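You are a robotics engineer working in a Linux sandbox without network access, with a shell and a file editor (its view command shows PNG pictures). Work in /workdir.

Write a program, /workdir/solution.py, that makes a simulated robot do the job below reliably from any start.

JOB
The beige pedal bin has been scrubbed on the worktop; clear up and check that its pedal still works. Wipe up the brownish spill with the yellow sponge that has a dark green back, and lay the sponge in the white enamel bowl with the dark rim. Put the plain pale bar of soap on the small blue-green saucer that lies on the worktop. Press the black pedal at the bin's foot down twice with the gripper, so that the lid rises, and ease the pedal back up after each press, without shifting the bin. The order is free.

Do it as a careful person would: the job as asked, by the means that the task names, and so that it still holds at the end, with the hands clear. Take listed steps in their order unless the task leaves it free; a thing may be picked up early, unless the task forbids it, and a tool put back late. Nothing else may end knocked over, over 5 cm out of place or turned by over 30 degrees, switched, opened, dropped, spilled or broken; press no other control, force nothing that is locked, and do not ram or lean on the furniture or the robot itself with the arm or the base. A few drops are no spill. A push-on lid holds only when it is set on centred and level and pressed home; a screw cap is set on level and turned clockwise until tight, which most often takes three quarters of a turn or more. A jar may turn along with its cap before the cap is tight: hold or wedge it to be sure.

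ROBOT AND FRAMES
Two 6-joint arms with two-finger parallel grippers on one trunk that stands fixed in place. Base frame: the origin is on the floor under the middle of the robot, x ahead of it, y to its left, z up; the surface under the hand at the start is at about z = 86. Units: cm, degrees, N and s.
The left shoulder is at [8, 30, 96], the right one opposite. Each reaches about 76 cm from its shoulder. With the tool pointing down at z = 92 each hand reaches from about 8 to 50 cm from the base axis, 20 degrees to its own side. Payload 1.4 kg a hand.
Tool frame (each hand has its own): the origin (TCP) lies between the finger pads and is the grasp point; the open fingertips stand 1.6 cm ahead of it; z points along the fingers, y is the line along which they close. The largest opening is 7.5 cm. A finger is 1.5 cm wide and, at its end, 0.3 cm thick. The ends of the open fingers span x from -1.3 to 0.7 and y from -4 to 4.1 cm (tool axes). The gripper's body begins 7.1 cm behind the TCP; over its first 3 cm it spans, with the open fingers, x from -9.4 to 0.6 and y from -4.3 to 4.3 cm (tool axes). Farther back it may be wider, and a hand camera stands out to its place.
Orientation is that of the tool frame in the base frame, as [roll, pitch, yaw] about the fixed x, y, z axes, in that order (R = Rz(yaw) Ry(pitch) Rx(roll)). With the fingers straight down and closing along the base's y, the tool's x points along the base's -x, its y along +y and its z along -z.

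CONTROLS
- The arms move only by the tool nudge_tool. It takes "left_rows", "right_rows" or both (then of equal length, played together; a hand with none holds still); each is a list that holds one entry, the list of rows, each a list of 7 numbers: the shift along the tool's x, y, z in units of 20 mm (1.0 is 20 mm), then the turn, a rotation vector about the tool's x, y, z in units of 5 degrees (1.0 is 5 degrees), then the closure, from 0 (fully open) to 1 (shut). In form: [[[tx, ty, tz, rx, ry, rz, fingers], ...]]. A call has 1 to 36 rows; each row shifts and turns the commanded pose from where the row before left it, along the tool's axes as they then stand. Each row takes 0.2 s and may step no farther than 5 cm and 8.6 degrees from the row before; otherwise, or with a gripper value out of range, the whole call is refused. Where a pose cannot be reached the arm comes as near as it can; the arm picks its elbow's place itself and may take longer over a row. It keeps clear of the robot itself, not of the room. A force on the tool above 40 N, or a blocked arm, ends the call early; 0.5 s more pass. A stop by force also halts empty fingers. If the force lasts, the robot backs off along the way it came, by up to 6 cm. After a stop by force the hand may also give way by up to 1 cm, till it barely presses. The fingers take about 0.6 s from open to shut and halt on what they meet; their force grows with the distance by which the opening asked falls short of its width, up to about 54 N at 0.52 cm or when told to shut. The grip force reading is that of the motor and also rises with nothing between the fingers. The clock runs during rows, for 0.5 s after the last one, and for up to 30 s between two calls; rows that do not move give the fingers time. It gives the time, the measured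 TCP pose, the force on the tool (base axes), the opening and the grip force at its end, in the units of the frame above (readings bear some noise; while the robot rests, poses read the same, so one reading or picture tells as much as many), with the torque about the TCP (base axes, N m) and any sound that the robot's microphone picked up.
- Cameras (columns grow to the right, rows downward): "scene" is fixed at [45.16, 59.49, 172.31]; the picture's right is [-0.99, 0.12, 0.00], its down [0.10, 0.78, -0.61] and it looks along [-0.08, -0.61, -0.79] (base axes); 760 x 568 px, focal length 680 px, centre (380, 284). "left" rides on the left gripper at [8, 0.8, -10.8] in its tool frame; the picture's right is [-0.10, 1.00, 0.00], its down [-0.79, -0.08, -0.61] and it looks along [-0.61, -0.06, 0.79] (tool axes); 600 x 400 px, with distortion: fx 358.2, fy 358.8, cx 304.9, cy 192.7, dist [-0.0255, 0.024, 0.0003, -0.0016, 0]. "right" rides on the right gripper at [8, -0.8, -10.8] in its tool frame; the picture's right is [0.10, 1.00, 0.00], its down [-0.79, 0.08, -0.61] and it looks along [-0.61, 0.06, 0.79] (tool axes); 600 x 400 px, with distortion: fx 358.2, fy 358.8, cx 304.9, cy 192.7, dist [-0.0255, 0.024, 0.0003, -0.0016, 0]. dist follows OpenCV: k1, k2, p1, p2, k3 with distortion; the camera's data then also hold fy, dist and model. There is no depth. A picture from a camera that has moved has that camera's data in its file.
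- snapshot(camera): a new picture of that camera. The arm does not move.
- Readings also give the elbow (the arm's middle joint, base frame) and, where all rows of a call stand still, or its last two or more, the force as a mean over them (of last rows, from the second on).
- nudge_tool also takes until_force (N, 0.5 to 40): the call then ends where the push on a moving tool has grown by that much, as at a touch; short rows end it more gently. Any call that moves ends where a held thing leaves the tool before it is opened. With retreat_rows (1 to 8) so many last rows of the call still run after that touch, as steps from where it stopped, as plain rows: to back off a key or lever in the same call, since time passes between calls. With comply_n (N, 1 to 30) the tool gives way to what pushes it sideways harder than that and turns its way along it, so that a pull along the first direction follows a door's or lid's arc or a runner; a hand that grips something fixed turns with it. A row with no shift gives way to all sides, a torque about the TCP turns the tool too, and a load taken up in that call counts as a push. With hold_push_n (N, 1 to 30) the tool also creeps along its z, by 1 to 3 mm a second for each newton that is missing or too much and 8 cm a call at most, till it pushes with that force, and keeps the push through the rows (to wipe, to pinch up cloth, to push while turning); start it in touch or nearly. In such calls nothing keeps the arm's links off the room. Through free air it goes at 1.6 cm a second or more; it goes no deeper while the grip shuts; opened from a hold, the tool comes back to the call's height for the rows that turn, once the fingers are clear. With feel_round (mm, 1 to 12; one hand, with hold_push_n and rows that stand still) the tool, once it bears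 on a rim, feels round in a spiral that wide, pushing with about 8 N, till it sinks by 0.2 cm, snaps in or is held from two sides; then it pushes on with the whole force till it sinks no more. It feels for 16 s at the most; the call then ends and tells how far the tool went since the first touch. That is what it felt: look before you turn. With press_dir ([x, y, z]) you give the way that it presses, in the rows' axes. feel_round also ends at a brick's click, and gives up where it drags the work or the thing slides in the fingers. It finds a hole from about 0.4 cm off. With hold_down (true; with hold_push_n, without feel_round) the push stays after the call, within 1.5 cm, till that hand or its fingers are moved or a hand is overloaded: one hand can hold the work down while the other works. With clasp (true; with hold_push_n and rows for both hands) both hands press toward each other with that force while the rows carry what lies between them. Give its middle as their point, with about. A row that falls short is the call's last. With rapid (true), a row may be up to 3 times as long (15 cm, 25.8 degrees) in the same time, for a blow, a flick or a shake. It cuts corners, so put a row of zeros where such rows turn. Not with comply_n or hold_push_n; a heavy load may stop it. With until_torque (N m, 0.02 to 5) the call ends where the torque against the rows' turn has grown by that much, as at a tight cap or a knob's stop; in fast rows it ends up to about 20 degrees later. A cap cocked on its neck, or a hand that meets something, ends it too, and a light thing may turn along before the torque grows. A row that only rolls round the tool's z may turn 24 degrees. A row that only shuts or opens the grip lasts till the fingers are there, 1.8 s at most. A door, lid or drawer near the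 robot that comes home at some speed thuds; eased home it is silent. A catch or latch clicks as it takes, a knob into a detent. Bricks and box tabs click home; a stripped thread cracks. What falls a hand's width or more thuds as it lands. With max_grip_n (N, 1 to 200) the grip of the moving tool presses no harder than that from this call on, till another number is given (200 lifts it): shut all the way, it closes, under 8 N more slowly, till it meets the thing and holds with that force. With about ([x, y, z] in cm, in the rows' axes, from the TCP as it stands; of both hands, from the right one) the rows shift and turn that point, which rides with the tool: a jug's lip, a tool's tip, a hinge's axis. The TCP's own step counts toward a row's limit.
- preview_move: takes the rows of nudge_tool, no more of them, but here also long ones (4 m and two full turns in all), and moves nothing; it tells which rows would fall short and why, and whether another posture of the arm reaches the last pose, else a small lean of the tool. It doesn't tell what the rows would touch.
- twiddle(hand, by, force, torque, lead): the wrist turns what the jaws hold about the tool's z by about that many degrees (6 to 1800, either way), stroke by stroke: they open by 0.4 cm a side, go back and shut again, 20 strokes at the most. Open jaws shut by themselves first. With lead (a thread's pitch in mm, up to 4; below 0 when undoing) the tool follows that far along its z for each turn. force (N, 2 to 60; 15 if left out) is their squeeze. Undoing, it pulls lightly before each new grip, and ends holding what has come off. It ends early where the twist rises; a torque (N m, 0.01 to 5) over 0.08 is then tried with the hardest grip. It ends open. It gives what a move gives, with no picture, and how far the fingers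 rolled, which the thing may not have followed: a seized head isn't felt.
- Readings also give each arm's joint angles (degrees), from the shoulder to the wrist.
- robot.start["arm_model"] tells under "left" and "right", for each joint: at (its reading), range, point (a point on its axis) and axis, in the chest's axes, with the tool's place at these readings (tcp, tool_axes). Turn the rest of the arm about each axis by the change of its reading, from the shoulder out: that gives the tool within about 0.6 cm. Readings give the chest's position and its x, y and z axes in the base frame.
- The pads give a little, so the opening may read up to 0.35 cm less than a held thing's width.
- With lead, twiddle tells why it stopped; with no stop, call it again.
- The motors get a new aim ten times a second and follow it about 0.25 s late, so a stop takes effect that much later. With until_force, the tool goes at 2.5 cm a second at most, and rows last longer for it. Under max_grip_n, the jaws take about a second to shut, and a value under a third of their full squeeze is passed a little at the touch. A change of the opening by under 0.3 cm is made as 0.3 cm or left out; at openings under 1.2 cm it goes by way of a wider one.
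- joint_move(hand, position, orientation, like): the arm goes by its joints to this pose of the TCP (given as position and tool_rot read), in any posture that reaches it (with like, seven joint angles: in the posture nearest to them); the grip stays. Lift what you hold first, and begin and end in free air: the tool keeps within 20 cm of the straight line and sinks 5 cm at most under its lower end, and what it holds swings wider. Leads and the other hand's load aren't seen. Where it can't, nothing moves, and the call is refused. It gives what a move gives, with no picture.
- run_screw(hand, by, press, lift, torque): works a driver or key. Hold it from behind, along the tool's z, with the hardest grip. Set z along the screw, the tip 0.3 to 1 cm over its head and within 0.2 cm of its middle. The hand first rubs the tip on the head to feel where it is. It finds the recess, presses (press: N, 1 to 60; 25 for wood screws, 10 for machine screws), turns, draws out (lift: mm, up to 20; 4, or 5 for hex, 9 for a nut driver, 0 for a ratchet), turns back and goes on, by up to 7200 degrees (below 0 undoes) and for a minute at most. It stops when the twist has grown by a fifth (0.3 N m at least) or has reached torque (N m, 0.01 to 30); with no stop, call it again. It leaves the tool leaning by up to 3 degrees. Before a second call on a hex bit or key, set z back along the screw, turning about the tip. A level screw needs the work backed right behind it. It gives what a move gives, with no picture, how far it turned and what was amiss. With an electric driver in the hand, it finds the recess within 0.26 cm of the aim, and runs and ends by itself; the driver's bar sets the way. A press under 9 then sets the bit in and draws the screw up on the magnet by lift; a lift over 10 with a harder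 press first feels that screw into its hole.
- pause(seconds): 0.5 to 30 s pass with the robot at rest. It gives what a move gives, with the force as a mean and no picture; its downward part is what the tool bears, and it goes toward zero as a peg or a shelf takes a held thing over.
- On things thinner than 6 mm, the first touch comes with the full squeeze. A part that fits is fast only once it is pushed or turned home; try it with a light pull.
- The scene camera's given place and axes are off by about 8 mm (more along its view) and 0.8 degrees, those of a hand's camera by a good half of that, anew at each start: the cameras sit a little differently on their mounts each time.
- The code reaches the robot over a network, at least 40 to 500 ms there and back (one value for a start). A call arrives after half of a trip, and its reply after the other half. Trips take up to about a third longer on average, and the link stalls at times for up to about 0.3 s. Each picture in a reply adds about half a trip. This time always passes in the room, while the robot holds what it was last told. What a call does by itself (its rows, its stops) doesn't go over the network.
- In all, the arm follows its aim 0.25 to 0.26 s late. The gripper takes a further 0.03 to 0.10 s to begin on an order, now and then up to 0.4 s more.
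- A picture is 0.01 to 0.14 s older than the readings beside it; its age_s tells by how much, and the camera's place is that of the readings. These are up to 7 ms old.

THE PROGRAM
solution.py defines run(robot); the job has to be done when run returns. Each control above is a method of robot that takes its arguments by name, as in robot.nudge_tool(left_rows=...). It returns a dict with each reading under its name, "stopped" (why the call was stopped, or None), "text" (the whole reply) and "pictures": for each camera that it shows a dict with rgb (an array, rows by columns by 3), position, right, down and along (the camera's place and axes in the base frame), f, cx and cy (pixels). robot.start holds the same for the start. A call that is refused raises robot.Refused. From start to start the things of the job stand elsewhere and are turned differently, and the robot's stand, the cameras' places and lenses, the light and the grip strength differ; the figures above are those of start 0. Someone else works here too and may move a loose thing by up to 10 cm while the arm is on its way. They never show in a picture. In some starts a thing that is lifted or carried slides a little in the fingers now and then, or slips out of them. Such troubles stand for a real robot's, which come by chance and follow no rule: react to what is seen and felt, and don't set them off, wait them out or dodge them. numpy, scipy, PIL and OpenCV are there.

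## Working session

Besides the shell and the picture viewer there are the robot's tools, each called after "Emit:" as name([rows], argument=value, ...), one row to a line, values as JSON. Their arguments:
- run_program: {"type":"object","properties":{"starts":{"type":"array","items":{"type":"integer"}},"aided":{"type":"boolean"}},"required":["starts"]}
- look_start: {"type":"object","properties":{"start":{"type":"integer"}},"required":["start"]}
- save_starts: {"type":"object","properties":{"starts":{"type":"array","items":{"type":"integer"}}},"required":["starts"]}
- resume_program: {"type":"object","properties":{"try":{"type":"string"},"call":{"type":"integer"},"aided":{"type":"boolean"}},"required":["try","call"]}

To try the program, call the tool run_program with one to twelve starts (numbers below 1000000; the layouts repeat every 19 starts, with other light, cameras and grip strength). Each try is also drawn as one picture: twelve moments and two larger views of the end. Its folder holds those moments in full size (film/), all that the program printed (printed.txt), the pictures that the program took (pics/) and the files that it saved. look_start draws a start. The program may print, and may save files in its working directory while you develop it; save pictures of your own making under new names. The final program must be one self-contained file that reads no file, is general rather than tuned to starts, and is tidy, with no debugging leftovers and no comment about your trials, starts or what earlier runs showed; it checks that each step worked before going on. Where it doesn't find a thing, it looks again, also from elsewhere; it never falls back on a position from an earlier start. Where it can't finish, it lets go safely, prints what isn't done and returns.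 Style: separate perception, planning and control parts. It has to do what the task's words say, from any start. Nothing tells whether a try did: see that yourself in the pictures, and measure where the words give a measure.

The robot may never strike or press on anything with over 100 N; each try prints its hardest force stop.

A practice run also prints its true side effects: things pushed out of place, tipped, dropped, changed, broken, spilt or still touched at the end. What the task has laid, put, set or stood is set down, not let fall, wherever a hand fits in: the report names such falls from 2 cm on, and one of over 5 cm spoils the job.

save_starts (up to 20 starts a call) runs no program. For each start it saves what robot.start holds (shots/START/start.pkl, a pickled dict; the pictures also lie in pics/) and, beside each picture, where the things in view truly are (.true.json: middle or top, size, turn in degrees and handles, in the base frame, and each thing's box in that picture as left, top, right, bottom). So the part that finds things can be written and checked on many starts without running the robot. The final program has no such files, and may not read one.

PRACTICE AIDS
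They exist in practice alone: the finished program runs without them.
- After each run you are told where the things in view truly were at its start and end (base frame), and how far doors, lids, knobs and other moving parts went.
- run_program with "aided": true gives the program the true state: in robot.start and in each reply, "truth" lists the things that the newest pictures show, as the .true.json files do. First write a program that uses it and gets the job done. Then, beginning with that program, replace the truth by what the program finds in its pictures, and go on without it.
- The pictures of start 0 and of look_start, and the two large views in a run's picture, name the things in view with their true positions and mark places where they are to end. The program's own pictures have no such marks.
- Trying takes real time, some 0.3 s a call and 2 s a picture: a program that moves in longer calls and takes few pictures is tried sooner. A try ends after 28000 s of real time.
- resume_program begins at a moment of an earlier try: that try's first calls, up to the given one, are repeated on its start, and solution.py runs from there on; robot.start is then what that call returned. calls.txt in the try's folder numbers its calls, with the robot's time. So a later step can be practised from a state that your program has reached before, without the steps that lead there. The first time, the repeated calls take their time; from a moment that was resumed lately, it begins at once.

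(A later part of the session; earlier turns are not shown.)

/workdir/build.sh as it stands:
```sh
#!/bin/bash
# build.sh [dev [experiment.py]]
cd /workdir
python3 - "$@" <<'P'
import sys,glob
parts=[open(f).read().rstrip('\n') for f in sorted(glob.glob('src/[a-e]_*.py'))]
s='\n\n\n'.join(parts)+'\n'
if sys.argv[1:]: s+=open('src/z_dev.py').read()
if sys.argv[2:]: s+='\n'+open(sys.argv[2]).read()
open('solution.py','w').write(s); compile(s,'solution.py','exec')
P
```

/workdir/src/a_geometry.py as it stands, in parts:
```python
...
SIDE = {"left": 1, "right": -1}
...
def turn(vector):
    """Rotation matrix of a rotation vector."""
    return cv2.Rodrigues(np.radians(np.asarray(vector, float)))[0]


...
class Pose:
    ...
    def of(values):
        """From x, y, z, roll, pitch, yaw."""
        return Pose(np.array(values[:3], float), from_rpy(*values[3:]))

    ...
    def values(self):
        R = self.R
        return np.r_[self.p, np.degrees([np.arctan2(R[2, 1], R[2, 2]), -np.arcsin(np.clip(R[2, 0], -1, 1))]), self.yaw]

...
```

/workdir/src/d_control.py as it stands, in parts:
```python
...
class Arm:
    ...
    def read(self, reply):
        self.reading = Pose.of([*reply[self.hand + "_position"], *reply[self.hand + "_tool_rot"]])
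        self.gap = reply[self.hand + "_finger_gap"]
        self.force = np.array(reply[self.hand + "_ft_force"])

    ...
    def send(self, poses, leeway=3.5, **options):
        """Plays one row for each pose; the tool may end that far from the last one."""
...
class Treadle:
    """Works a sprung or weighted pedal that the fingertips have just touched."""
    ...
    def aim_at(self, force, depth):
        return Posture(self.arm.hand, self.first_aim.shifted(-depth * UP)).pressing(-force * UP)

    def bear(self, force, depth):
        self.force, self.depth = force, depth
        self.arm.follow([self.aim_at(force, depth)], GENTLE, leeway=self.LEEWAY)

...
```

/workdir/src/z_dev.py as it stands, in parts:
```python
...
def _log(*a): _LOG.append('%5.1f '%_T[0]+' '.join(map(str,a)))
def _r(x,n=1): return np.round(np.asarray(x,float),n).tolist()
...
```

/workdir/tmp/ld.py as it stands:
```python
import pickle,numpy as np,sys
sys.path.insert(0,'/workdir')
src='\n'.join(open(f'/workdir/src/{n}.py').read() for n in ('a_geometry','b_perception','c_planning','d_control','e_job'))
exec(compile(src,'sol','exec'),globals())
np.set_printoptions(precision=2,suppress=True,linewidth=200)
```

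```bash
cd /workdir; sed 's/, /,/g' runs/010_start17/log.txt | awk '$1+0>=160 && $1+0<=200' | cut -c1-230 | head -70
```

```text
160.9   #94 l n3 [53.73,27.8,95.72] lag [0.1,-0.08,-1.21] [0.0,-0.5,-0.1] f [-1.6,1.5,0.9] gap 0.0 39.1 
160.9 step_to left [53.1,28.2,92.9]b-75t40
161.9   #95 l n2 [53.57,27.87,94.34] lag [-0.08,0.26,-0.76] [-0.3,-0.1,0.4] f [-0.1,0.6,1.5] gap 0.0 39.2 
161.9 step_to left [53.1,28.2,92.1]b-75t40
162.9   #96 l n2 [53.6,27.93,93.52] lag [0.11,0.15,-0.18] [-0.5,-0.8,0.3] f [-0.8,0.0,3.5] gap 0.0 39.1 
163.7   #97 l n1 [53.58,27.81,93.09] lag [0.08,-0.06,0.21] [-0.5,-0.6,0.0] f [-1.0,0.3,1.9] gap 0.0 39.4 
164.5   #98 l n1 [53.7,27.89,93.03] lag [0.2,0.02,0.45] [-0.6,-0.9,0.1] f [1.0,-0.6,2.8] gap 0.0 39.1 
165.3   #99 l n1 [53.74,27.81,92.97] lag [0.24,-0.06,0.69] [-0.6,-1.3,0.0] f [-4.1,2.1,2.6] gap 0.0 39.2 
165.3 #100 look scene ['saucer'] saucer[66.8,3.7,86.0,2.4] | err  pedal[-0.7,-0.4] bowl[-0.3,-0.4] saucer[-0.6,-0.4] sponge[-0.5,-0.5] soap[-0.5,-0.3]
165.3 lid_darkness => 0.0
167.5   #101 l n7 [53.7,27.75,92.67] lag [0.2,-0.12,0.69] [-0.8,-0.9,-0.1] f [-0.8,0.4,9.7] gap 0.0 39.7 
168.5   #102 l n2 [53.71,27.8,92.58] lag [3.35,0.07,5.24] [0.3,-11.2,0.8] f [-0.3,-0.8,11.9] gap 0.0 39.5 
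169.5   #103 l n2 [53.65,27.66,92.5] lag [3.95,-0.06,5.96] [0.6,-13.1,0.8] f [0.1,-0.9,12.6] gap 0.0 39.1 
170.3   #104 l n1 [53.69,27.74,92.46] lag [4.67,0.03,6.69] [0.9,-15.1,1.0] f [-1.6,0.0,14.0] gap 0.0 39.5 
171.2   #105 l n2 [53.6,27.8,92.32] lag [4.62,0.08,7.03] [1.0,-14.8,1.1] f [-4.6,-0.5,13.7] gap 0.0 39.2 
172.2   #106 l n2 [53.56,27.7,92.11] lag [5.29,-0.02,7.57] [1.2,-16.7,1.0] f [-2.4,-0.3,16.0] gap 0.0 39.1 
173.2   #107 l n2 [53.53,27.61,91.71] lag [5.99,-0.11,7.89] [1.4,-18.6,0.8] f [-1.7,0.0,15.9] gap 0.0 39.1 
173.2 TROUBLE the left arm didn't get where it was sent
173.2 recover
173.2 let_go left
174.5   #108 l n3 [52.96,27.53,91.12] lag [5.53,0.26,7.67] [2.3,-17.1,1.6] f [1.7,-0.3,0.9] gap 7.51 0.1 ['heard: click','stops so far: 1,the hardest at 40 N','stopped in row 1 (left hand): the force on the tool passed its limit a
174.5 TROUBLE the left arm was stopped: stopped in row 1 (left hand): the force on the tool passed its limit at 40 N (the readings are from after the stop); the commanded pose is now the measured one
174.5 press_pedal
174.5 find pedal
176.4   #109 l n3 [53.54,27.41,91.7] lag [0.58,-0.12,0.58] [0.1,-1.7,-0.1] f [-1.7,-0.7,-0.1] gap 3.49 39.2 ['heard: thud','stops so far: 1,the hardest at 40 N']
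176.4 travel left [53.0,28.1,95.5]b-75t40
178.1   #110 l n2 [53.74,27.81,93.68] lag [0.78,0.28,2.56] [0.2,0.6,-0.5] f [5.6,-0.7,-10.3] gap 3.38 30.7 ['stops so far: 1,the hardest at 40 N']
178.1 #111 look left ['pedal'] pedal[55.7,28.4,86.0,2.0] | err  pedal[0.4,-2.0] bowl[-0.3,-0.4] saucer[-0.6,-0.4] sponge[-0.5,-0.5] soap[-0.5,-0.3]
179.6   #112 l n3 [53.73,27.86,94.05] lag [0.21,-0.12,-2.87] [-0.3,2.0,-0.7] f [3.9,-1.1,-9.7] gap 3.26 44.6 ['stops so far: 1,the hardest at 40 N']
179.6 press_once left [54.5,26.8,91.5]b-73t40
179.6 step_to left [54.5,26.8,93.9]b-73t40
181.3   #113 l n3 [54.16,26.77,95.51] lag [0.64,-1.21,-1.41] [-0.4,1.8,1.4] f [-5.0,2.2,-7.6] gap 2.97 43.6 ['stops so far: 1,the hardest at 40 N']
181.3 step_to left [54.5,26.8,92.9]b-73t40
182.3   #114 l n2 [54.18,26.49,94.9] lag [-0.65,-0.25,-3.36] [0.4,3.1,0.1] f [-5.2,-1.0,-3.3] gap 2.97 43.5 ['stops so far: 1,the hardest at 40 N']
182.3 step_to left [54.5,26.8,92.1]b-73t40
183.3   #115 l n2 [55.14,26.62,93.93] lag [-0.58,0.04,-3.2] [0.2,3.2,-0.4] f [-3.9,-1.4,-3.1] gap 2.97 43.5 ['stops so far: 1,the hardest at 40 N']
184.2   #116 l n1 [55.15,26.62,93.77] lag [-1.46,-0.08,-2.05] [0.9,4.1,0.5] f [-4.3,-2.0,-2.7] gap 2.95 43.5 ['stops so far: 1,the hardest at 40 N']
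184.9   #117 l n1 [55.23,26.62,93.56] lag [-1.38,-0.08,-1.96] [1.0,3.7,0.5] f [-6.3,-2.3,-2.6] gap 2.95 43.3 ['stops so far: 1,the hardest at 40 N']
185.8   #118 l n1 [55.24,26.64,93.43] lag [-1.37,-0.06,-1.79] [1.0,3.5,0.5] f [-5.9,-1.7,-1.8] gap 2.95 43.2 ['stops so far: 1,the hardest at 40 N']
185.8 #119 look scene ['saucer'] saucer[66.8,3.7,86.0,2.4] | err  pedal[-1.2,-1.0] bowl[-0.3,-0.4] saucer[-0.6,-0.4] sponge[-0.5,-0.5] soap[-0.5,-0.3]
185.8 lid_darkness => 0.07234437763690948
188.2   #120 l n8 [55.08,26.47,92.68] lag [-1.53,-0.23,-2.24] [1.2,3.3,0.5] f [-8.5,-1.8,1.3] gap 2.95 43.4 ['stops so far: 1,the hardest at 40 N']
189.0   #121 l n1 [55.48,26.47,92.25] lag [1.85,-0.14,2.62] [2.1,-8.4,1.6] f [-4.6,-2.0,1.0] gap 2.95 42.8 ['stops so far: 1,the hardest at 40 N']
189.8   #122 l n1 [55.45,26.49,92.04] lag [1.85,-0.13,2.89] [2.2,-8.7,1.6] f [-5.2,-2.4,1.3] gap 2.95 43.0 ['stops so far: 1,the hardest at 40 N']
190.8   #123 l n2 [55.38,26.5,91.82] lag [1.81,-0.13,3.16] [2.4,-8.5,1.5] f [-6.0,-2.7,2.6] gap 2.95 43.3 ['stops so far: 1,the hardest at 40 N']
191.6   #124 l n1 [55.45,26.49,91.52] lag [2.54,-0.14,3.78] [2.7,-11.1,1.7] f [-8.3,-2.6,2.3] gap 2.97 43.9 ['stops so far: 1,the hardest at 40 N']
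192.4   #125 l n1 [55.42,26.45,91.36] lag [2.55,-0.19,4.1] [2.8,-11.3,1.8] f [-7.0,-3.0,4.8] gap 2.97 43.6 ['stops so far: 1,the hardest at 40 N']
193.4   #126 l n2 [55.41,26.45,91.27] lag [2.58,-0.2,4.49] [2.9,-11.2,1.7] f [-7.1,-1.5,4.8] gap 2.97 43.3 ['stops so far: 1,the hardest at 40 N']
194.4   #127 l n2 [55.38,26.41,91.22] lag [3.24,-0.26,5.32] [3.0,-13.1,1.7] f [-8.0,-1.4,6.8] gap 2.97 43.5 ['stops so far: 1,the hardest at 40 N']
195.4   #128 l n2 [55.38,26.41,91.18] lag [3.96,-0.28,6.14] [3.1,-15.2,1.7] f [-6.3,-2.9,8.0] gap 2.97 44.0 ['stops so far: 1,the hardest at 40 N']
196.4   #129 l n2 [55.36,26.36,91.13] lag [4.69,-0.35,6.92] [3.2,-17.2,1.6] f [-5.7,-3.4,9.0] gap 2.97 44.3 ['stops so far: 1,the hardest at 40 N']
198.0   #130 l n2 [55.49,26.42,91.78] lag [5.59,-0.32,8.37] [5.1,-21.2,2.3] f [-3.3,0.6,0.4] gap 2.9 40.1 ['stops so far: 2,the hardest at 40 N','stopped in row 2 (left hand): the arm was blocked; the commanded pose is now the mea
198.0 TROUBLE the left arm was stopped: stopped in row 2 (left hand): the arm was blocked; the commanded pose is now the measured one
198.0 recover
198.0 let_go left
```

```bash
cd /workdir; sed 's/, /,/g' runs/010_start14/log.txt | awk '/press_pedal/{f=1} f' | cut -c1-170 | head -60; cat runs/010_start14/calls.txt | tail -5
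```

```text
187.5 press_pedal
187.5 find pedal
187.5 travel right [14.6,-53.5,102.0]b-70t25
194.3   #105 r n27 [13.95,-53.27,101.59] lag [-51.87,-43.55,5.24] [14.2,28.6,-88.5] f [1.3,-0.2,1.0] gap 7.5 0.1 
195.8   #106 l n3 [15.33,53.97,102.49] lag [-0.08,0.01,0.16] [0.4,0.1,0.2] f [0.2,1.8,1.6] gap 3.04 0.1 
195.8 travel left [53.0,52.9,95.5]b76t40
199.4   #107 l n14 [53.65,52.1,96.45] lag [38.24,-1.86,-5.88] [-34.8,-30.7,-5.0] f [-10.5,-7.1,-2.6] gap 3.04 0.1 
199.4 #108 look left ['pedal'] pedal[54.1,51.4,86.0,1.0] | err  pedal[-0.9,1.4] bowl[0.5,1.4] saucer[-0.3,2.0] sponge[0.8,1.5] soap[-3.7,0.3]
201.3   #109 l n3 [53.75,52.14,96.44] lag [-0.47,0.33,0.43] [0.7,0.0,0.4] f [-5.4,-3.4,-1.6] gap 0.0 35.2 
201.3 press_once left [52.8,52.8,91.5]b76t40
201.3 step_to left [52.8,52.8,93.9]b76t40
202.9   #110 l n4 [54.11,51.77,94.49] lag [-0.11,-0.04,-1.52] [0.5,0.0,-0.0] f [-4.6,-3.2,0.1] gap 0.0 35.4 
202.9 step_to left [52.8,52.8,92.9]b76t40
204.0   #111 l n2 [53.98,51.89,92.99] lag [-0.26,0.19,-0.59] [0.2,0.2,0.3] f [-0.4,0.2,1.3] gap 0.0 34.2 
204.0 step_to left [52.8,52.8,92.1]b76t40
205.0   #112 l n1 [53.78,51.89,92.11] lag [-0.13,-0.07,-0.01] [0.3,-0.6,0.0] f [4.0,3.4,1.5] gap 0.0 35.2 
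205.9   #113 l n1 [53.79,51.91,92.07] lag [0.07,-0.18,0.71] [-0.3,-0.5,-0.1] f [2.1,1.6,2.9] gap 0.0 35.2 
206.9   #114 l n1 [53.79,51.9,92.04] lag [0.07,-0.19,0.98] [-0.3,-0.9,-0.2] f [0.7,1.1,3.5] gap 0.0 35.4 
206.9 #115 look scene ['saucer'] saucer[77.8,26.5,86.0,0.8] | err  pedal[-0.9,1.4] bowl[0.5,1.4] saucer[-0.3,2.0] sponge[0.8,1.5] soap[-3.7,0.3]
206.9 lid_darkness => 0.0
209.4   #116 l n7 [53.71,52.02,91.67] lag [-0.01,-0.07,0.91] [0.0,-0.9,-0.2] f [-1.5,-1.5,8.9] gap 0.0 35.0 
210.6   #117 l n2 [53.69,52.04,91.63] lag [2.28,0.31,5.32] [0.9,-9.4,-0.9] f [-0.6,-0.2,10.0] gap 0.0 34.6 
211.5   #118 l n1 [53.74,51.97,91.58] lag [2.81,0.34,6.06] [0.8,-11.3,-1.2] f [-1.0,-0.3,12.7] gap 0.0 35.0 
212.7   #119 l n2 [53.73,51.89,91.51] lag [2.83,0.29,6.48] [1.0,-11.5,-1.1] f [-3.0,-0.6,12.4] gap 0.0 35.3 
213.8   #120 l n2 [53.72,51.91,91.45] lag [3.33,0.42,7.19] [1.1,-13.0,-1.2] f [-0.3,1.1,14.3] gap 0.0 35.0 
215.0   #121 l n2 [53.67,51.93,91.24] lag [3.8,0.56,7.74] [1.1,-14.4,-1.2] f [-1.9,0.0,15.4] gap 0.0 35.1 
216.1   #122 l n2 [53.57,51.98,90.74] lag [4.23,0.73,7.98] [1.0,-15.6,-1.2] f [-2.0,-2.4,14.6] gap 0.0 34.6 
217.1   #123 l n1 [53.62,51.95,90.2] lag [4.83,0.84,8.16] [1.1,-17.1,-1.2] f [-1.0,0.1,15.5] gap 0.0 35.0 
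218.0   #124 l n1 [53.58,51.97,89.34] lag [4.85,0.9,7.78] [1.0,-16.9,-1.2] f [-0.3,-1.4,13.9] gap 0.0 35.6 ['heard: click']
219.0   #125 l n1 [53.61,52.09,88.65] lag [4.93,1.06,7.58] [1.4,-16.4,-1.0] f [0.1,1.1,15.2] gap 0.0 34.7 
219.9   #126 l n1 [53.66,52.05,88.62] lag [5.03,1.06,8.03] [1.4,-16.7,-1.1] f [2.9,1.5,16.3] gap 0.0 34.4 
219.9 #127 look scene ['saucer'] saucer[77.9,26.5,86.0,0.8] | err  pedal[-1.0,1.4] bowl[0.4,1.4] saucer[-0.2,2.0] sponge[0.8,1.5] soap[-3.7,0.3]
219.9 lid_darkness => 1.0
223.2   #128 l n11 [53.83,51.91,89.19] lag [5.25,0.96,9.08] [1.1,-18.3,-1.5] f [-1.7,-1.1,2.5] gap 0.0 35.5 
231.2   #129 l n36 [53.85,51.78,89.97] lag [0.41,-0.27,2.8] [-0.3,-2.3,-0.7] f [2.6,4.5,4.0] gap 0.0 34.3 
239.2   #130 l n36 [53.74,51.81,92.0] lag [0.29,-0.24,3.09] [-0.1,-2.7,-0.6] f [-2.8,-2.5,1.1] gap 0.0 34.8 ['heard: thud']
243.3   #131 l n17 [53.52,51.82,92.09] lag [0.06,-0.24,1.38] [-0.1,-1.6,-0.3] f [-2.2,-1.7,-0.8] gap 0.0 35.4 
245.2   #132 l n6 [53.5,51.76,94.7] lag [0.03,-0.31,3.14] [0.0,-0.8,-0.2] f [1.6,2.3,-2.5] gap 0.0 35.1 
245.2 press_once left [52.8,52.8,91.5]b76t40
245.2 step_to left [52.8,52.8,93.9]b76t40
246.2   #133 l n1 [53.69,52.14,94.43] lag [-0.08,0.1,-1.18] [0.2,-0.3,0.0] f [5.2,3.4,1.8] gap 0.0 35.0 
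246.2 step_to left [52.8,52.8,92.9]b76t40
247.3   #134 l n2 [53.84,52.16,93.72] lag [-0.2,-0.15,-1.21] [-0.0,0.1,0.0] f [-1.1,-0.4,0.6] gap 0.0 35.2 
247.3 step_to left [52.8,52.8,92.1]b76t40
248.5   #135 l n2 [53.74,52.07,92.77] lag [-0.38,-0.12,-0.76] [0.2,-0.1,0.1] f [-0.7,0.9,1.7] gap 0.0 35.4 
249.4   #136 l n1 [53.73,52.02,92.52] lag [-0.34,-0.03,0.48] [0.6,-0.7,0.2] f [0.6,1.0,1.7] gap 0.0 34.7 
250.4   #137 l n1 [53.74,52.04,92.42] lag [-0.33,-0.01,0.68] [0.7,-0.8,0.2] f [-0.5,1.1,2.6] gap 0.0 34.8 
251.3   #138 l n1 [53.73,52.04,92.08] lag [-0.34,-0.01,0.64] [0.7,-0.8,0.2] f [0.0,-0.2,1.7] gap 0.0 34.9 
252.2   #139 l n1 [53.76,52.04,92.04] lag [-0.31,-0.01,0.9] [0.7,-0.8,0.2] f [-3.6,-1.2,1.6] gap 0.0 35.0 
252.2 #140 look scene ['saucer'] saucer[77.9,26.5,86.0,0.6] | err  pedal[-0.9,1.4] bowl[0.4,1.4] saucer[-0.2,2.0] sponge[0.8,1.5] soap[-3.7,0.3]
252.2 lid_darkness => 0.0
254.8   #141 l n7 [53.71,52.16,91.68] lag [-0.36,0.11,0.84] [0.9,-0.4,0.4] f [-4.8,-0.5,9.2] gap 0.0 34.7 
256.0   #142 l n2 [53.68,52.2,91.64] lag [1.94,0.52,5.31] [1.4,-9.2,-0.5] f [-0.7,1.0,11.7] gap 0.0 35.4 
256.9   #143 l n1 [53.69,52.24,91.58] lag [2.44,0.67,6.05] [1.1,-11.3,-0.8] f [-0.5,2.6,13.9] gap 0.0 34.4 
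258.1   #144 l n2 [53.66,52.24,91.49] lag [2.44,0.69,6.45] [1.0,-11.4,-0.7] f [-2.5,2.3,14.2] gap 0.0 34.8 
259.2   #145 l n2 [53.64,52.23,91.25] lag [2.93,0.79,6.99] [1.4,-13.2,-0.8] f [-1.4,2.0,15.0] gap 0.0 35.4 
260.4   #146 l n2 [53.59,52.23,91.08] lag [3.41,0.92,7.59] [1.5,-14.6,-0.8] f [-2.1,0.3,14.6] gap 0.0 35.2 
261.3   #147 l n1 [53.59,52.23,90.64] lag [3.95,1.05,7.89] [1.7,-16.3,-0.7] f [-1.8,1.3,15.6] gap 0.0 34.9 
262.2   #148 l n1 [53.59,52.25,90.1] lag [4.0,1.1,7.84] [1.6,-16.1,-0.8] f [-2.0,2.0,14.5] gap 0.0 35.0 
263.2   #149 l n1 [53.63,52.22,88.99] lag [4.09,1.11,7.22] [1.7,-15.6,-0.7] f [-0.6,1.6,13.5] gap 0.0 34.9 ['heard: click']
156 288.3 s nudge_tool
157 290.0 s nudge_tool
158 292.0 s nudge_tool
159 295.4 s nudge_tool
160 297.1 s nudge_tool
```

```bash
cd /workdir; sed 's/, /,/g' runs/009_start1/log.txt | cut -c1-150 | awk '/press_once|Treadle|lag/' | tail -75; cat tmp/x_pedal.py
```

```text
  1.8   #1 l n6 [30.48,29.97,97.21] lag [-0.11,-0.06,-0.39] [-0.0,0.9,-0.0] f [-0.2,-0.5,-4.8] gap 7.52 0.0 
  3.6   #2 r n6 [39.51,-29.9,96.99] lag [-0.14,0.02,-0.54] [-0.0,1.0,0.1] f [-0.9,-0.9,-1.2] gap 7.52 0.1 
  7.0   #3 l n14 [14.41,53.49,102.02] lag [-0.14,-0.0,0.02] [-0.3,0.3,-0.0] f [3.1,2.0,2.1] gap 7.52 0.0 
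 10.4   #4 r n14 [14.7,-53.55,102.15] lag [0.15,-0.06,0.15] [0.1,0.3,0.2] f [2.0,0.3,2.2] gap 7.52 0.1 
 14.7   #6 l n13 [32.94,30.0,106.92] lag [-0.06,0.0,-0.08] [-0.2,-0.0,0.2] f [-2.2,1.2,-4.3] gap 7.52 0.1 
 16.6   #8 l n5 [39.1,36.23,96.24] lag [0.09,-0.07,0.37] [0.2,-0.4,0.2] f [2.0,-0.8,2.8] gap 7.52 0.1 
 20.1   #10 l n12 [47.92,36.37,95.75] lag [-0.1,-0.12,0.11] [1.0,-0.4,-0.5] f [-4.4,-2.7,-1.2] gap 7.52 0.1 
 22.1   #12 l n3 [47.94,36.4,95.74] lag [-0.08,-0.09,0.1] [0.4,-0.1,-0.3] f [-1.5,-1.4,0.2] gap 0.0 37.9 
 23.1   #13 l n2 [48.21,36.46,94.59] lag [0.05,-0.02,0.43] [0.8,-0.4,-0.6] f [3.2,2.3,2.0] gap 0.0 38.1 
 24.2   #14 l n2 [48.03,36.39,93.36] lag [-0.01,-0.02,0.53] [0.8,-0.5,-0.4] f [-0.5,0.1,1.2] gap 0.0 38.7 
 25.2   #15 l n2 [48.14,36.38,92.44] lag [0.03,-0.04,0.51] [0.7,-0.5,-0.0] f [0.7,0.1,2.1] gap 0.0 37.8 
 26.0   #16 l n1 [48.12,36.4,92.16] lag [0.01,-0.02,0.53] [0.6,-0.6,-0.0] f [0.5,0.1,1.6] gap 0.0 38.4 
 26.8   #17 l n1 [48.24,36.49,91.83] lag [0.13,0.07,0.5] [0.7,-0.7,-0.0] f [-0.2,0.4,2.8] gap 0.0 38.3 
 27.6   #18 l n1 [48.23,36.48,91.75] lag [0.12,0.06,0.72] [0.5,-0.6,-0.1] f [-0.9,-1.0,2.2] gap 0.0 37.5 
 28.4   #19 l n1 [48.27,36.47,91.72] lag [0.16,0.05,0.99] [0.3,-0.9,-0.1] f [-0.2,0.1,3.8] gap 0.0 37.7 
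 30.6   #21 l n7 [48.27,36.46,91.47] lag [1.91,-0.46,3.93] [-2.5,-7.3,-0.6] f [-1.1,1.1,10.4] gap 0.0 38.1 
 31.6   #22 l n2 [48.22,36.52,91.44] lag [2.23,-0.48,4.47] [-3.0,-8.5,-0.5] f [-0.7,-0.1,11.9] gap 0.0 38.4 
 32.6   #23 l n2 [48.22,36.48,91.41] lag [2.61,-0.61,5.0] [-3.4,-9.6,-0.6] f [-3.4,-2.1,12.5] gap 0.0 38.0 
 33.6   #24 l n2 [48.23,36.52,91.37] lag [3.0,-0.65,5.51] [-3.9,-10.8,-0.5] f [-1.1,0.2,14.1] gap 0.0 38.0 
 34.6   #25 l n2 [48.19,36.55,91.11] lag [3.36,-0.7,5.79] [-4.5,-11.8,-0.4] f [-2.9,-1.7,13.2] gap 0.0 38.0 
 35.5   #26 l n1 [48.2,36.58,90.82] lag [3.41,-0.66,5.98] [-4.4,-11.9,-0.5] f [-1.5,-0.3,14.4] gap 0.0 37.6 
 36.3   #27 l n1 [48.19,36.51,90.26] lag [3.44,-0.71,5.9] [-4.5,-11.9,-0.5] f [-1.6,0.1,14.7] gap 0.0 38.1 
 37.1   #28 l n1 [48.21,36.53,89.55] lag [3.5,-0.67,5.68] [-4.6,-11.6,-0.4] f [-0.1,-0.1,13.0] gap 0.0 38.1 ['heard: click']
 37.9   #29 l n1 [48.24,36.58,88.61] lag [3.57,-0.6,5.22] [-4.4,-11.5,-0.5] f [1.1,-1.0,10.5] gap 0.0 37.9 
 38.9   #30 l n1 [48.28,36.59,88.54] lag [3.64,-0.58,5.63] [-4.5,-11.6,-0.5] f [-0.5,-0.6,13.9] gap 0.0 38.1 
 39.8   #31 l n1 [48.29,36.58,88.51] lag [3.69,-0.57,6.08] [-4.5,-11.6,-0.5] f [-0.7,0.5,16.7] gap 0.0 38.3 
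 40.6   #32 l n1 [48.28,36.51,88.46] lag [3.72,-0.63,6.51] [-5.1,-12.1,-0.6] f [-1.2,0.4,18.4] gap 0.0 38.0 
 41.7   #34 l n2 [48.29,36.48,88.51] lag [3.41,-0.62,5.73] [-4.8,-11.4,-0.6] f [-1.2,1.1,14.9] gap 0.0 38.1 
 42.9   #36 l n2 [48.28,36.45,88.57] lag [3.09,-0.62,4.95] [-4.5,-10.5,-0.6] f [-2.3,-0.9,12.3] gap 0.0 38.6 
 44.1   #38 l n2 [48.28,36.42,88.62] lag [2.79,-0.61,4.15] [-4.0,-9.5,-0.7] f [-2.3,-0.6,9.3] gap 0.0 38.5 
 45.3   #40 l n2 [48.26,36.53,88.71] lag [2.48,-0.46,3.39] [-2.8,-8.0,-0.6] f [-2.4,-2.4,7.1] gap 0.0 38.5 
 46.5   #42 l n2 [48.2,36.54,88.73] lag [2.14,-0.41,2.55] [-2.2,-6.7,-0.5] f [4.3,1.4,4.8] gap 0.0 38.1 
 47.7   #44 l n2 [48.09,36.62,88.79] lag [1.76,-0.29,1.74] [-1.7,-5.5,-0.3] f [2.5,0.7,2.3] gap 0.0 38.2 
 48.9   #46 l n2 [47.85,36.59,88.86] lag [1.25,-0.27,0.93] [-1.4,-3.8,-0.3] f [0.0,-1.4,0.6] gap 0.0 38.2 
 50.3   #48 l n2 [47.69,36.61,89.07] lag [0.63,-0.13,0.36] [-0.9,-1.6,-0.2] f [3.6,1.9,1.9] gap 0.0 38.1 
 51.4   #49 l n2 [47.64,36.57,89.54] lag [0.15,-0.04,0.04] [-0.6,-0.5,-0.1] f [3.5,2.4,1.2] gap 0.0 38.4 
 52.4   #50 l n2 [47.72,36.39,90.67] lag [-0.19,-0.09,0.35] [-1.2,-0.1,-0.2] f [1.9,2.7,2.5] gap 0.0 38.0 
 53.4   #51 l n2 [48.06,36.28,91.73] lag [-0.24,-0.07,0.59] [-0.9,-0.3,-0.3] f [-5.5,-1.7,2.0] gap 0.0 38.1 ['heard: thud']
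 55.4   #53 l n6 [48.18,36.47,94.54] lag [-0.14,0.02,-0.74] [-1.1,0.6,0.1] f [0.8,0.6,-1.6] gap 0.0 38.2 
 56.2   #54 l n1 [48.36,36.54,94.75] lag [0.14,0.17,-0.25] [-0.4,0.6,0.3] f [4.5,3.8,0.8] gap 0.0 38.2 
 57.2   #55 l n2 [47.87,36.35,93.27] lag [-0.08,0.13,-0.24] [-0.1,0.8,0.3] f [3.4,2.0,0.4] gap 0.0 38.0 
 58.2   #56 l n2 [48.16,36.43,93.06] lag [-0.02,0.17,0.37] [0.6,-0.1,0.2] f [-0.3,0.8,1.7] gap 0.0 38.9 
 59.0   #57 l n1 [48.17,36.44,92.85] lag [-0.01,0.18,0.46] [0.7,-0.2,0.2] f [0.2,0.9,1.8] gap 0.0 38.0 
 59.9   #58 l n1 [48.22,36.46,92.63] lag [0.04,0.2,0.54] [0.7,-0.3,0.2] f [-0.2,0.7,1.7] gap 0.0 38.3 
 60.7   #59 l n1 [48.17,36.43,92.25] lag [-0.01,0.17,0.46] [0.7,-0.2,0.2] f [-0.2,0.5,1.8] gap 0.0 38.3 
 61.5   #60 l n1 [48.19,36.45,91.98] lag [0.01,0.19,0.49] [0.7,-0.2,0.2] f [0.7,0.8,1.9] gap 0.0 38.0 
 62.3   #61 l n1 [48.24,36.44,91.76] lag [0.06,0.18,0.57] [0.6,-0.3,0.2] f [-1.1,0.2,3.4] gap 0.0 37.8 
 63.1   #62 l n1 [48.27,36.41,91.74] lag [0.09,0.15,0.85] [0.4,-0.7,0.1] f [0.6,2.2,5.0] gap 0.0 38.5 
 65.3   #64 l n7 [48.21,36.52,91.51] lag [1.84,-0.22,3.83] [-2.1,-7.2,-0.2] f [-1.6,1.1,9.3] gap 0.0 38.1 
 66.3   #65 l n2 [48.21,36.52,91.47] lag [2.21,-0.3,4.36] [-2.7,-8.1,-0.4] f [-5.4,-1.4,10.2] gap 0.0 37.5 
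 67.4   #66 l n2 [48.22,36.54,91.46] lag [2.61,-0.36,4.92] [-3.2,-9.3,-0.3] f [-1.0,0.8,12.6] gap 0.0 38.2 
 68.4   #67 l n2 [48.22,36.55,91.36] lag [3.01,-0.43,5.37] [-3.8,-10.5,-0.3] f [-3.1,-0.2,12.1] gap 0.0 38.0 
 69.4   #68 l n2 [48.19,36.57,91.2] lag [3.39,-0.48,5.75] [-4.3,-11.7,-0.2] f [-1.6,1.2,14.3] gap 0.0 37.6 
 70.2   #69 l n1 [48.2,36.54,90.89] lag [3.44,-0.49,5.92] [-4.4,-11.5,-0.2] f [-0.9,1.0,14.1] gap 0.0 37.7 
 71.0   #70 l n1 [48.19,36.57,90.39] lag [3.47,-0.45,5.91] [-4.4,-11.4,-0.2] f [-0.9,1.8,16.1] gap 0.0 37.9 
 72.0   #71 l n1 [48.19,36.56,89.64] lag [3.51,-0.44,5.64] [-4.5,-11.2,-0.3] f [0.0,1.0,14.5] gap 0.0 37.9 ['heard: click']
 72.8   #72 l n1 [48.23,36.57,88.72] lag [3.59,-0.41,5.2] [-4.3,-11.2,-0.4] f [0.7,-0.5,12.0] gap 0.0 38.1 
 73.6   #73 l n1 [48.27,36.56,88.52] lag [3.67,-0.41,5.48] [-4.0,-11.1,-0.4] f [0.5,1.7,15.0] gap 0.0 37.9 
 74.4   #74 l n1 [48.27,36.56,88.48] lag [3.7,-0.39,5.92] [-4.3,-11.6,-0.5] f [-1.2,1.8,17.7] gap 0.0 37.9 
 75.3   #75 l n1 [48.26,36.59,88.44] lag [3.73,-0.35,6.36] [-4.7,-11.9,-0.5] f [-2.5,1.7,19.5] gap 0.0 37.8 
 82.0   #77 l n30 [48.48,36.16,91.8] lag [-0.09,0.03,0.07] [-0.2,-0.1,-0.3] f [0.1,1.8,0.5] gap 0.0 39.2 ['heard: thud']
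 84.0   #79 l n6 [47.98,36.31,95.03] lag [-0.19,-0.04,-0.77] [-0.6,0.6,-0.3] f [-1.7,-0.9,-3.1] gap 0.0 38.7 
 86.4   #80 l n9 [45.62,38.13,101.15] lag [-0.01,-0.12,-0.85] [-0.3,1.1,0.2] f [4.6,1.8,-1.1] gap 0.0 38.4 
def experiment(self):
    for arm in self.arms.values(): self.rise(arm, 9.0, CARRYING)
    for arm in self.arms.values(): self.park(arm)
    self.look('scene'); arm=self.arms['left']
    self.travel(arm,survey_pose('left',0)); self.look('left')
    def G():
        pedal=self.belief.pose('pedal')
        goal=Pose(np.zeros(3),Pose.tool([0,0,0],-40,38).R@turn([0,0,-90])); return goal.shifted(pedal.carry([-0.2,1,PEDAL_TOP])-goal.carry([-.3,0,1.6]))
    self.travel(arm,Pose.tool(G().p+[-9,0,4],0,35)); self.look('left'); 
    self.travel(arm,G().shifted(4*UP)); self.look('left'); arm.grip(1.0); goal=G()
    for rep in range(2):
        self.step_to(arm,goal.shifted(2.4*UP)); self.step_to(arm,goal.shifted(1.4*UP)); self.step_to(arm,goal.shifted(.6*UP))
        arm.sink(2.0,step=0.3,firmness=0.25)
        base=arm.aim; top=arm.reading; self.look('scene',[])
        A=lambda F,d: Posture('left',base.shifted(-d*UP)).pressing(-F*UP)
        def push(F,d):
            arm.follow([A(F,d)],3.0); _log('F',F,_r(d),_r(top.twist_to(arm.reading),2))
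        F=8; d=0; push(F,d)
        while F<20 and d<3.2:
            sunk=top.p[2]-arm.reading.p[2]
            if sunk-0.3>d-0.3 and sunk>0.5: d+=0.5
            else: F+=1.5
            push(F,d)
        self.look('scene',[]); _log([ (t['name'],t.get('now')) for t in _REC[-1][2]['truth'] if 'now' in t])
        if rep==0:
            while d>0:
                d-=.5; F-=1; push(F,d); self.look('scene',[]); _log([ (t['name'],t.get('now')) for t in _REC[-1][2]['truth'] if 'now' in t and 'ped' in t['name']])
            for F in np.arange(F-2,-3,-2): push(F,0)
        else:
            arm.follow([A(F-x*(F+2),d*max(1-1.5*x,0)) for x in np.linspace(0,1,12)],1.8)
        self.look('scene',[]); _log([ (t['name'],t.get('now')) for t in _REC[-1][2]['truth'] if 'now' in t and 'ped' in t['name']])
        self.step_to(arm,goal.shifted(4*UP))
    self.rise(arm,7)
```

```bash
cd /workdir; python3 - <<'E'
exec(open('tmp/ld.py').read())
rec=pickle.load(open('runs/010_start14/rec.pkl','rb'))
for n in (115,127,140):
    print(n,[t for t in rec[n][2]['truth'] if 'ped' in t['name'] or 'lid' in t['name'] or 'bin' in t['name']])
print([t['name'] for t in rec[127][2]['truth']])
print(rec[130][2]['text'])
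E
grep -n "'pedal\|lid" runs/009_start1/log.txt | cut -c1-200 | grep -v look | head -20; cat runs/010_start14/printed.txt; sed -n 120,132p runs/010_start14/calls.txt
```

```text
115 [{'name': 'pedal', 'centre': [55.0, 50.0, 89.9], 'handles': [[54.7, 50.0, 90.4]], 'moves': 'turns', 'axis': [0.0, -1.0, 0.0], 'pivot': [79.5, 50.0, 89.6], 'now': 0.0, 'shut_open': [0.0, 6.0]}, {'name': 'pedal bin', 'centre': [70.0, 50.0, 103.2], 'size': [25.0, 25.0, 34.5], 'yaw': -90.0, 'tilt': 0, 'foot_top_z': [86.0, 120.5]}, {'name': 'pedal bin lid', 'centre': [69.9, 50.0, 122.3], 'handles': [[56.3, 50.0, 121.1]], 'moves': 'turns', 'axis': [0.0, 1.0, 0.0], 'pivot': [82.5, 50.0, 120.9], 'now': -0.0, 'shut_open': [0.0, 94.0]}]
127 [{'name': 'pedal', 'centre': [55.1, 50.0, 87.1], 'handles': [[54.8, 50.0, 87.6]], 'moves': 'turns', 'axis': [0.0, -1.0, 0.0], 'pivot': [79.5, 50.0, 89.6], 'now': 6.5, 'shut_open': [0.0, 6.0]}, {'name': 'pedal bin', 'centre': [70.0, 50.0, 103.2], 'size': [25.0, 25.0, 34.5], 'yaw': -90.0, 'tilt': 0, 'foot_top_z': [86.0, 120.5]}]
140 [{'name': 'pedal', 'centre': [55.0, 50.0, 89.9], 'handles': [[54.7, 50.0, 90.4]], 'moves': 'turns', 'axis': [0.0, -1.0, 0.0], 'pivot': [79.5, 50.0, 89.6], 'now': 0.0, 'shut_open': [0.0, 6.0]}, {'name': 'pedal bin', 'centre': [70.0, 50.0, 103.2], 'size': [25.0, 25.0, 34.5], 'yaw': -90.0, 'tilt': 0, 'foot_top_z': [86.0, 120.5]}, {'name': 'pedal bin lid', 'centre': [69.9, 50.0, 122.3], 'handles': [[56.3, 50.0, 121.1]], 'moves': 'turns', 'axis': [0.0, 1.0, 0.0], 'pivot': [82.5, 50.0, 120.9], 'now': -0.0, 'shut_open': [0.0, 94.0]}]
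['sponge', 'corn basin', 'olive soap bar', 'saucer', 'pedal', 'pedal bin', 'utensil drawer', 'towel drawer']
time: 239.2
left_position: [53.74, 51.81, 92.0]
left_tool_rot: [-138.5, 1.9, -105.4]
left_ft_force: [-2.8, -2.5, 1.1]
left_ft_torque: [0.01, -0.14, -0.07]
left_finger_gap: 0.0
left_gripper_force: 34.8
left_joint angles: [-36.8, 40.9, 0.0, 74.1, 35.4, 59.4, 45.3]
left_elbow: [21.39, 41.61, 115.9]
right_position: [13.88, -53.21, 101.53]
right_tool_rot: [-179.6, 22.7, 106.7]
right_ft_force: [1.0, -1.2, 0.3]
right_ft_torque: [-0.01, 0.0, -0.05]
right_finger_gap: 7.5
right_gripper_force: 0.1
right_joint angles: [-70.8, -16.7, 0.0, 111.0, 63.0, 91.3, 2.3]
right_elbow: [4.21, -24.72, 121.31]
left joints allow a turn about the tool's z of: [170.0, -70.0]
chest position: [0.01, 0.01, 96.01]
chest axes: [[1.0, 0.0, 0.0], [0.0, 1.0, 0.0], [0.0, 0.0, 1.0]]
heard: thud
56: 40.6 [('pedal', 6.5), ('utensil drawer', 0.0), ('towel drawer', 0.0)]
60: 41.7 [('pedal', 6.5)]
64: 42.9 [('pedal', 6.5)]
68: 44.1 [('pedal', 6.5)]
72: 45.3 [('pedal', 6.5)]
76: 46.5 [('pedal', 6.5)]
80: 47.7 [('pedal', 6.5)]
84: 48.9 [('pedal', 6.4)]
94: 53.4 [('pedal', 0.0), ('pedal bin lid', -0.0)]
135: 75.3 [('pedal', 6.5), ('utensil drawer', 0.0), ('towel drawer', 0.0)]
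138: 82.0 [('pedal', -0.0), ('pedal bin lid', -0.0)]
cpu 11 heard ['click', 'thud', 'click', 'thud'] []
120 213.8 s nudge_tool
121 215.0 s nudge_tool
122 216.1 s nudge_tool
123 217.1 s nudge_tool
124 218.0 s nudge_tool
125 219.0 s nudge_tool
126 219.9 s nudge_tool
127 220.1 s snapshot
128 223.2 s nudge_tool
129 231.2 s nudge_tool
130 239.2 s nudge_tool
131 243.3 s nudge_tool
132 245.2 s nudge_tool
```

```bash
cd /workdir; cat > tmp/aims.py <<'E'
exec(open('/workdir/tmp/ld.py').read())
def aims(run):
    rec=pickle.load(open(f'/workdir/runs/{run}/rec.pkl','rb')); s=rec[0][2]
    rd=lambda r,h: Pose.of([*r[h+'_position'],*r[h+'_tool_rot']])
    A={h:rd(s,h) for h in SIDE}; out=[dict(A)]
    for name,k,rep in rec[1:]:
        if name=='nudge_tool':
            for h in SIDE:
                for r in k.get(h+'_rows',[[]])[0]: A[h]=A[h]@Pose(np.array(r[:3])*2,turn(np.array(r[3:6])*5))
                if rep['stopped'] and h+'_rows' in k: A[h]=rd(rep,h)
        out.append(dict(A))
    return rec,out
E
python3 - <<'E'
exec(open('tmp/aims.py').read())
rec,A=aims('010_start14')
open('tmp/x_ease.py','w').write(f'''
def experiment(self):
    arm=self.arms['left']; arm.closure=1.0
    arm.aim=Pose.of({A[114]['left'].values.tolist()}); t=Treadle(arm); t.top=np.array({rec[114][2]['left_position']})
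    arm.aim=Pose.of({A[126]['left'].values.tolist()})
    def tr():
        r=self.robot.snapshot(camera='scene'); return [(q['name'][-5:],q['now']) for q in r['truth'] if 'pedal' in q['name'] and 'now' in q]
    t.bear(4.0,3.0); _log('XX',_r(t.sunk,2),tr())
    t.bear(1.0,3.0); _log('XX',_r(t.sunk,2),tr())
    for d in np.arange(2.8,-0.9,-0.2):
        arm.send([t.aim_at(1.0,d+x) for x in (0.15,0.1,0.05,0)]); _log('XX d',_r(d),'sunk',_r(t.sunk,2),arm.force,tr())
''')
E
./build.sh dev tmp/x_ease.py
```

```text
(no output)
```

Emit:
resume_program(try="010_start14", call=127, aided=true)

```text
start 14: the program ran to its end; ended at 261 s after 42 calls; force stops 0; side effects: bin pedal is still touched; picture: runs/011_start14/film.png
truly, at the start (base frame, cm): sponge middle [42.3, -2.9, 87.6]; corn basin middle [70.2, -7.4, 88.8], turned 6.0 degrees; olive soap bar middle [46.9, 23.5, 87.7], turned 161.0 degrees; saucer middle [78.1, 24.5, 86.6], turned -49.0 degrees; pedal middle [55.0, 50.0, 89.9], turned to -0.0 degrees (shut 0.0, open 6.0); garlic middle [55.0, -20.0, 88.1], turned -90.0 degrees; odds drawer middle [55.5, -35.0, 70.8], slid to 0.0 (shut 0.0, open 35.1); towel drawer middle [55.5, 10.6, 70.9], slid to 0.0 (shut 0.0, open 35.1); pedal bin middle [70.0, 50.0, 103.2], turned -90.0 degrees; utensil drawer middle [55.4, 58.7, 70.8], slid to 0.0 (shut 0.0, open 35.1)
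truly, at the end (base frame, cm): sponge middle [69.0, -7.8, 89.0]; corn basin middle [70.2, -7.4, 88.8], turned 6.0 degrees; olive soap bar middle [76.7, 24.6, 88.8], turned 176.0 degrees; saucer middle [78.1, 24.5, 86.6], turned -49.0 degrees; pedal middle [55.0, 50.0, 89.9], turned to 0.0 degrees (shut 0.0, open 6.0); pedal bin middle [70.0, 50.0, 103.2], turned -90.0 degrees; utensil drawer middle [55.4, 58.7, 70.8], slid to 0.0 (shut 0.0, open 35.1); pedal bin lid middle [69.9, 50.0, 122.3], turned to -0.0 degrees (shut 0.0, open 94.0)
truly, parts that move: pedal turns from 0 (shut) to 6 (open) degrees: -0 at the start, -0 to 6.5 on the way, 0 at the end; odds drawer slides from 0 (shut) to 351 (open) mm: 0 at the start, 0 to 0 on the way, 0 at the end; towel drawer slides from 0 (shut) to 351 (open) mm: 0 at the start, 0 to 0 on the way, 0 at the end; utensil drawer slides from 0 (shut) to 351 (open) mm: 0 at the start, 0 to 0 on the way, 0 at the end; pedal bin lid turns from 0 (shut) to 94 (open) degrees: -0 at the start, -0 to 39.2 on the way, -0 at the end
cpu 0 heard [] []
```

```bash
cd /workdir; grep -E 'XX|heard' runs/011_start14/log.txt | cut -c1-170
```

```text
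222.8 XX 2.97 [('pedal', 6.5)]
224.5 XX 2.89 [('pedal', 6.5)]
226.5 XX d 2.8 sunk 2.86 [-2.7 -1.7  2.3] [('pedal', 6.5)]
228.4 XX d 2.6 sunk 2.84 [-1.8 -1.   1.6] [('pedal', 6.5)]
230.3 XX d 2.4 sunk 2.83 [-0.6  1.4  2.4] [('pedal', 6.5)]
232.2 XX d 2.2 sunk 2.79 [-0.7 -0.5  0.7] [('pedal', 6.4)]
234.2 XX d 2.0 sunk 2.53 [-4.4 -2.4  1.3] [('pedal', 5.8)]
236.1 XX d 1.8 sunk 2.45 [-0.2  0.9  2.4] [('pedal', 5.6)]
238.0 XX d 1.6 sunk 2.33 [-2.2  0.2  1.7] [('pedal', 5.4)]
239.9 XX d 1.4 sunk 2.1 [-3.4 -1.7  2.2] [('pedal', 4.8)]
241.8 XX d 1.2 sunk 1.66 [-1.4  0.   2.2] [('pedal', 3.5), ('n lid', 36.8)]
243.8 XX d 1.0 sunk 0.35 [-3.8  0.5  6.5] [('pedal', 0.0), ('n lid', -0.0)]
245.7 XX d 0.8 sunk 0.17 [-3.3 -1.7  4.6] [('pedal', 0.0), ('n lid', -0.0)]
247.6 XX d 0.6 sunk 0.15 [-3.5 -1.2  3.2] [('pedal', 0.0), ('n lid', -0.0)]
249.5 XX d 0.4 sunk 0.13 [-2.3 -1.3  2.6] [('pedal', 0.0), ('n lid', -0.0)]
251.4 XX d 0.2 sunk 0.12 [-1.8  0.6  2.8] [('pedal', 0.0), ('n lid', -0.0)]
253.3 XX d -0.0 sunk 0.1 [0.7 0.9 3.8] [('pedal', 0.0), ('n lid', -0.0)]
255.3 XX d -0.2 sunk 0.09 [-1.5  0.2  2.1] [('pedal', 0.0), ('n lid', -0.0)]
257.2 XX d -0.4 sunk 0.05 [-2.2 -1.4  1. ] [('pedal', 0.0), ('n lid', -0.0)]
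259.1 XX d -0.6 sunk 0.03 [-1.9 -1.1  1.4] [('pedal', 0.0), ('n lid', -0.0)]
261.0 XX d -0.8 sunk 0.02 [-0.9 -1.3  0.3] [('pedal', 0.0), ('n lid', -0.0)]
```

```bash
cd /workdir; python3 - <<'E'
import pickle,cv2,numpy as np
a=pickle.load(open('runs/010_start14/rec.pkl','rb')); b=pickle.load(open('runs/011_start14/rec.pkl','rb'))
ims=[a[115][2],a[127][2]]+[r[2] for r in b if r[0]=='snapshot'][8:12]
o=[]
for r in ims:
    im=np.asarray(r['pictures']['scene']['rgb'],np.uint8)[200:568,0:480,::-1].copy()
    cv2.putText(im,str([(q['name'][-3:],q['now']) for q in r['truth'] if 'pedal' in q['name'] and 'now' in q]),(5,20),0,.6,(0,0,255),2); o.append(im)
cv2.imwrite('tmp/v.png',np.vstack([np.hstack(o[:3]),np.hstack(o[3:])]))
E
```

```text
(no output)
```

View /workdir/tmp/v.png

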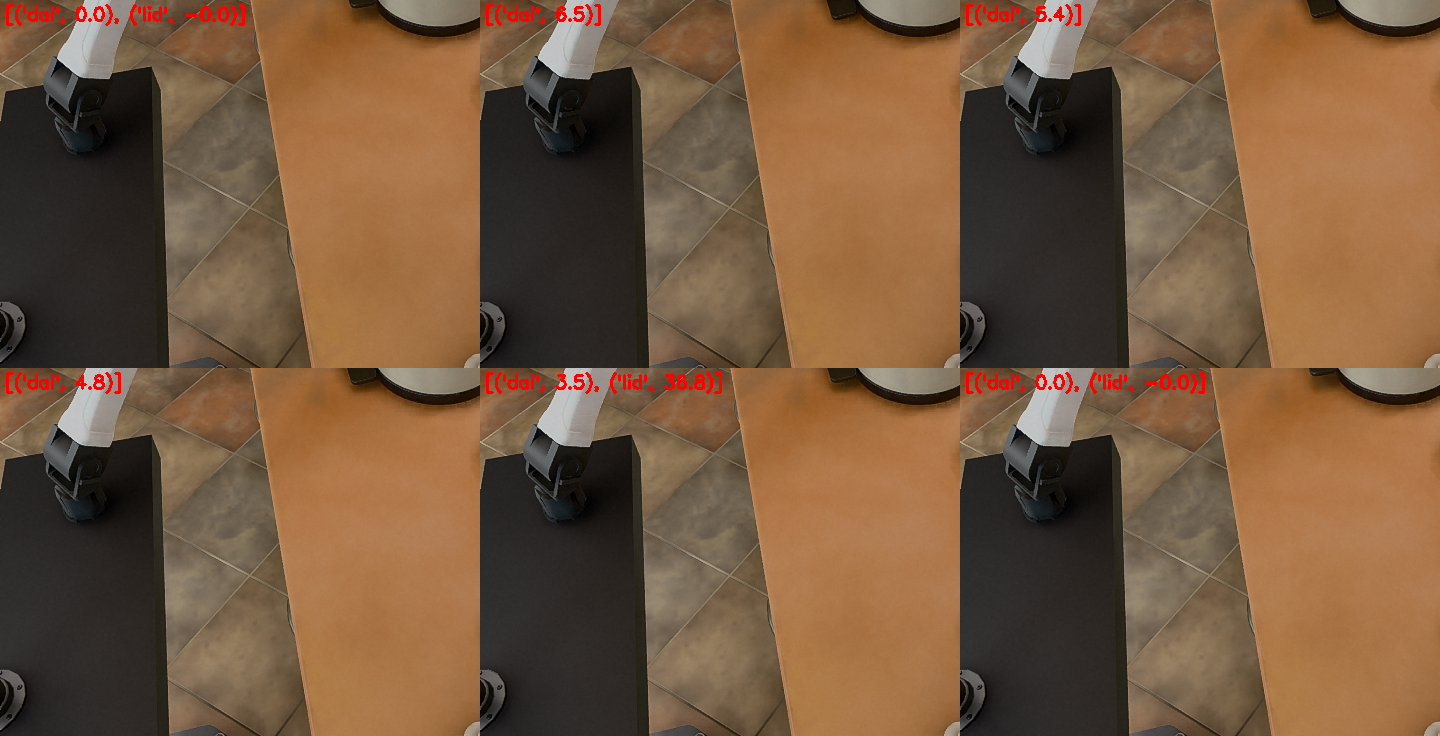

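```bash
cd /workdir; python3 - <<'E'
import pickle,cv2,numpy as np
a=pickle.load(open('runs/010_start14/rec.pkl','rb')); b=pickle.load(open('runs/011_start14/rec.pkl','rb'))
ims=[a[115][2],a[127][2]]+[r[2] for r in b if r[0]=='snapshot'][8:12]
o=[]
for r in ims:
    im=np.asarray(r['pictures']['scene']['rgb'],np.uint8)[0:330,130:570,::-1].copy()
    cv2.putText(im,str([(q['name'][-3:],q['now']) for q in r['truth'] if 'pedal' in q['name'] and 'now' in q]),(5,320),0,.6,(0,0,255),2); o.append(im)
cv2.imwrite('tmp/v.png',np.vstack([np.hstack(o[:3]),np.hstack(o[3:])]))
print(a[127][2]['pictures']['scene']['position'])
E
```

```text
[ 37.62 -42.85 172.83]
```

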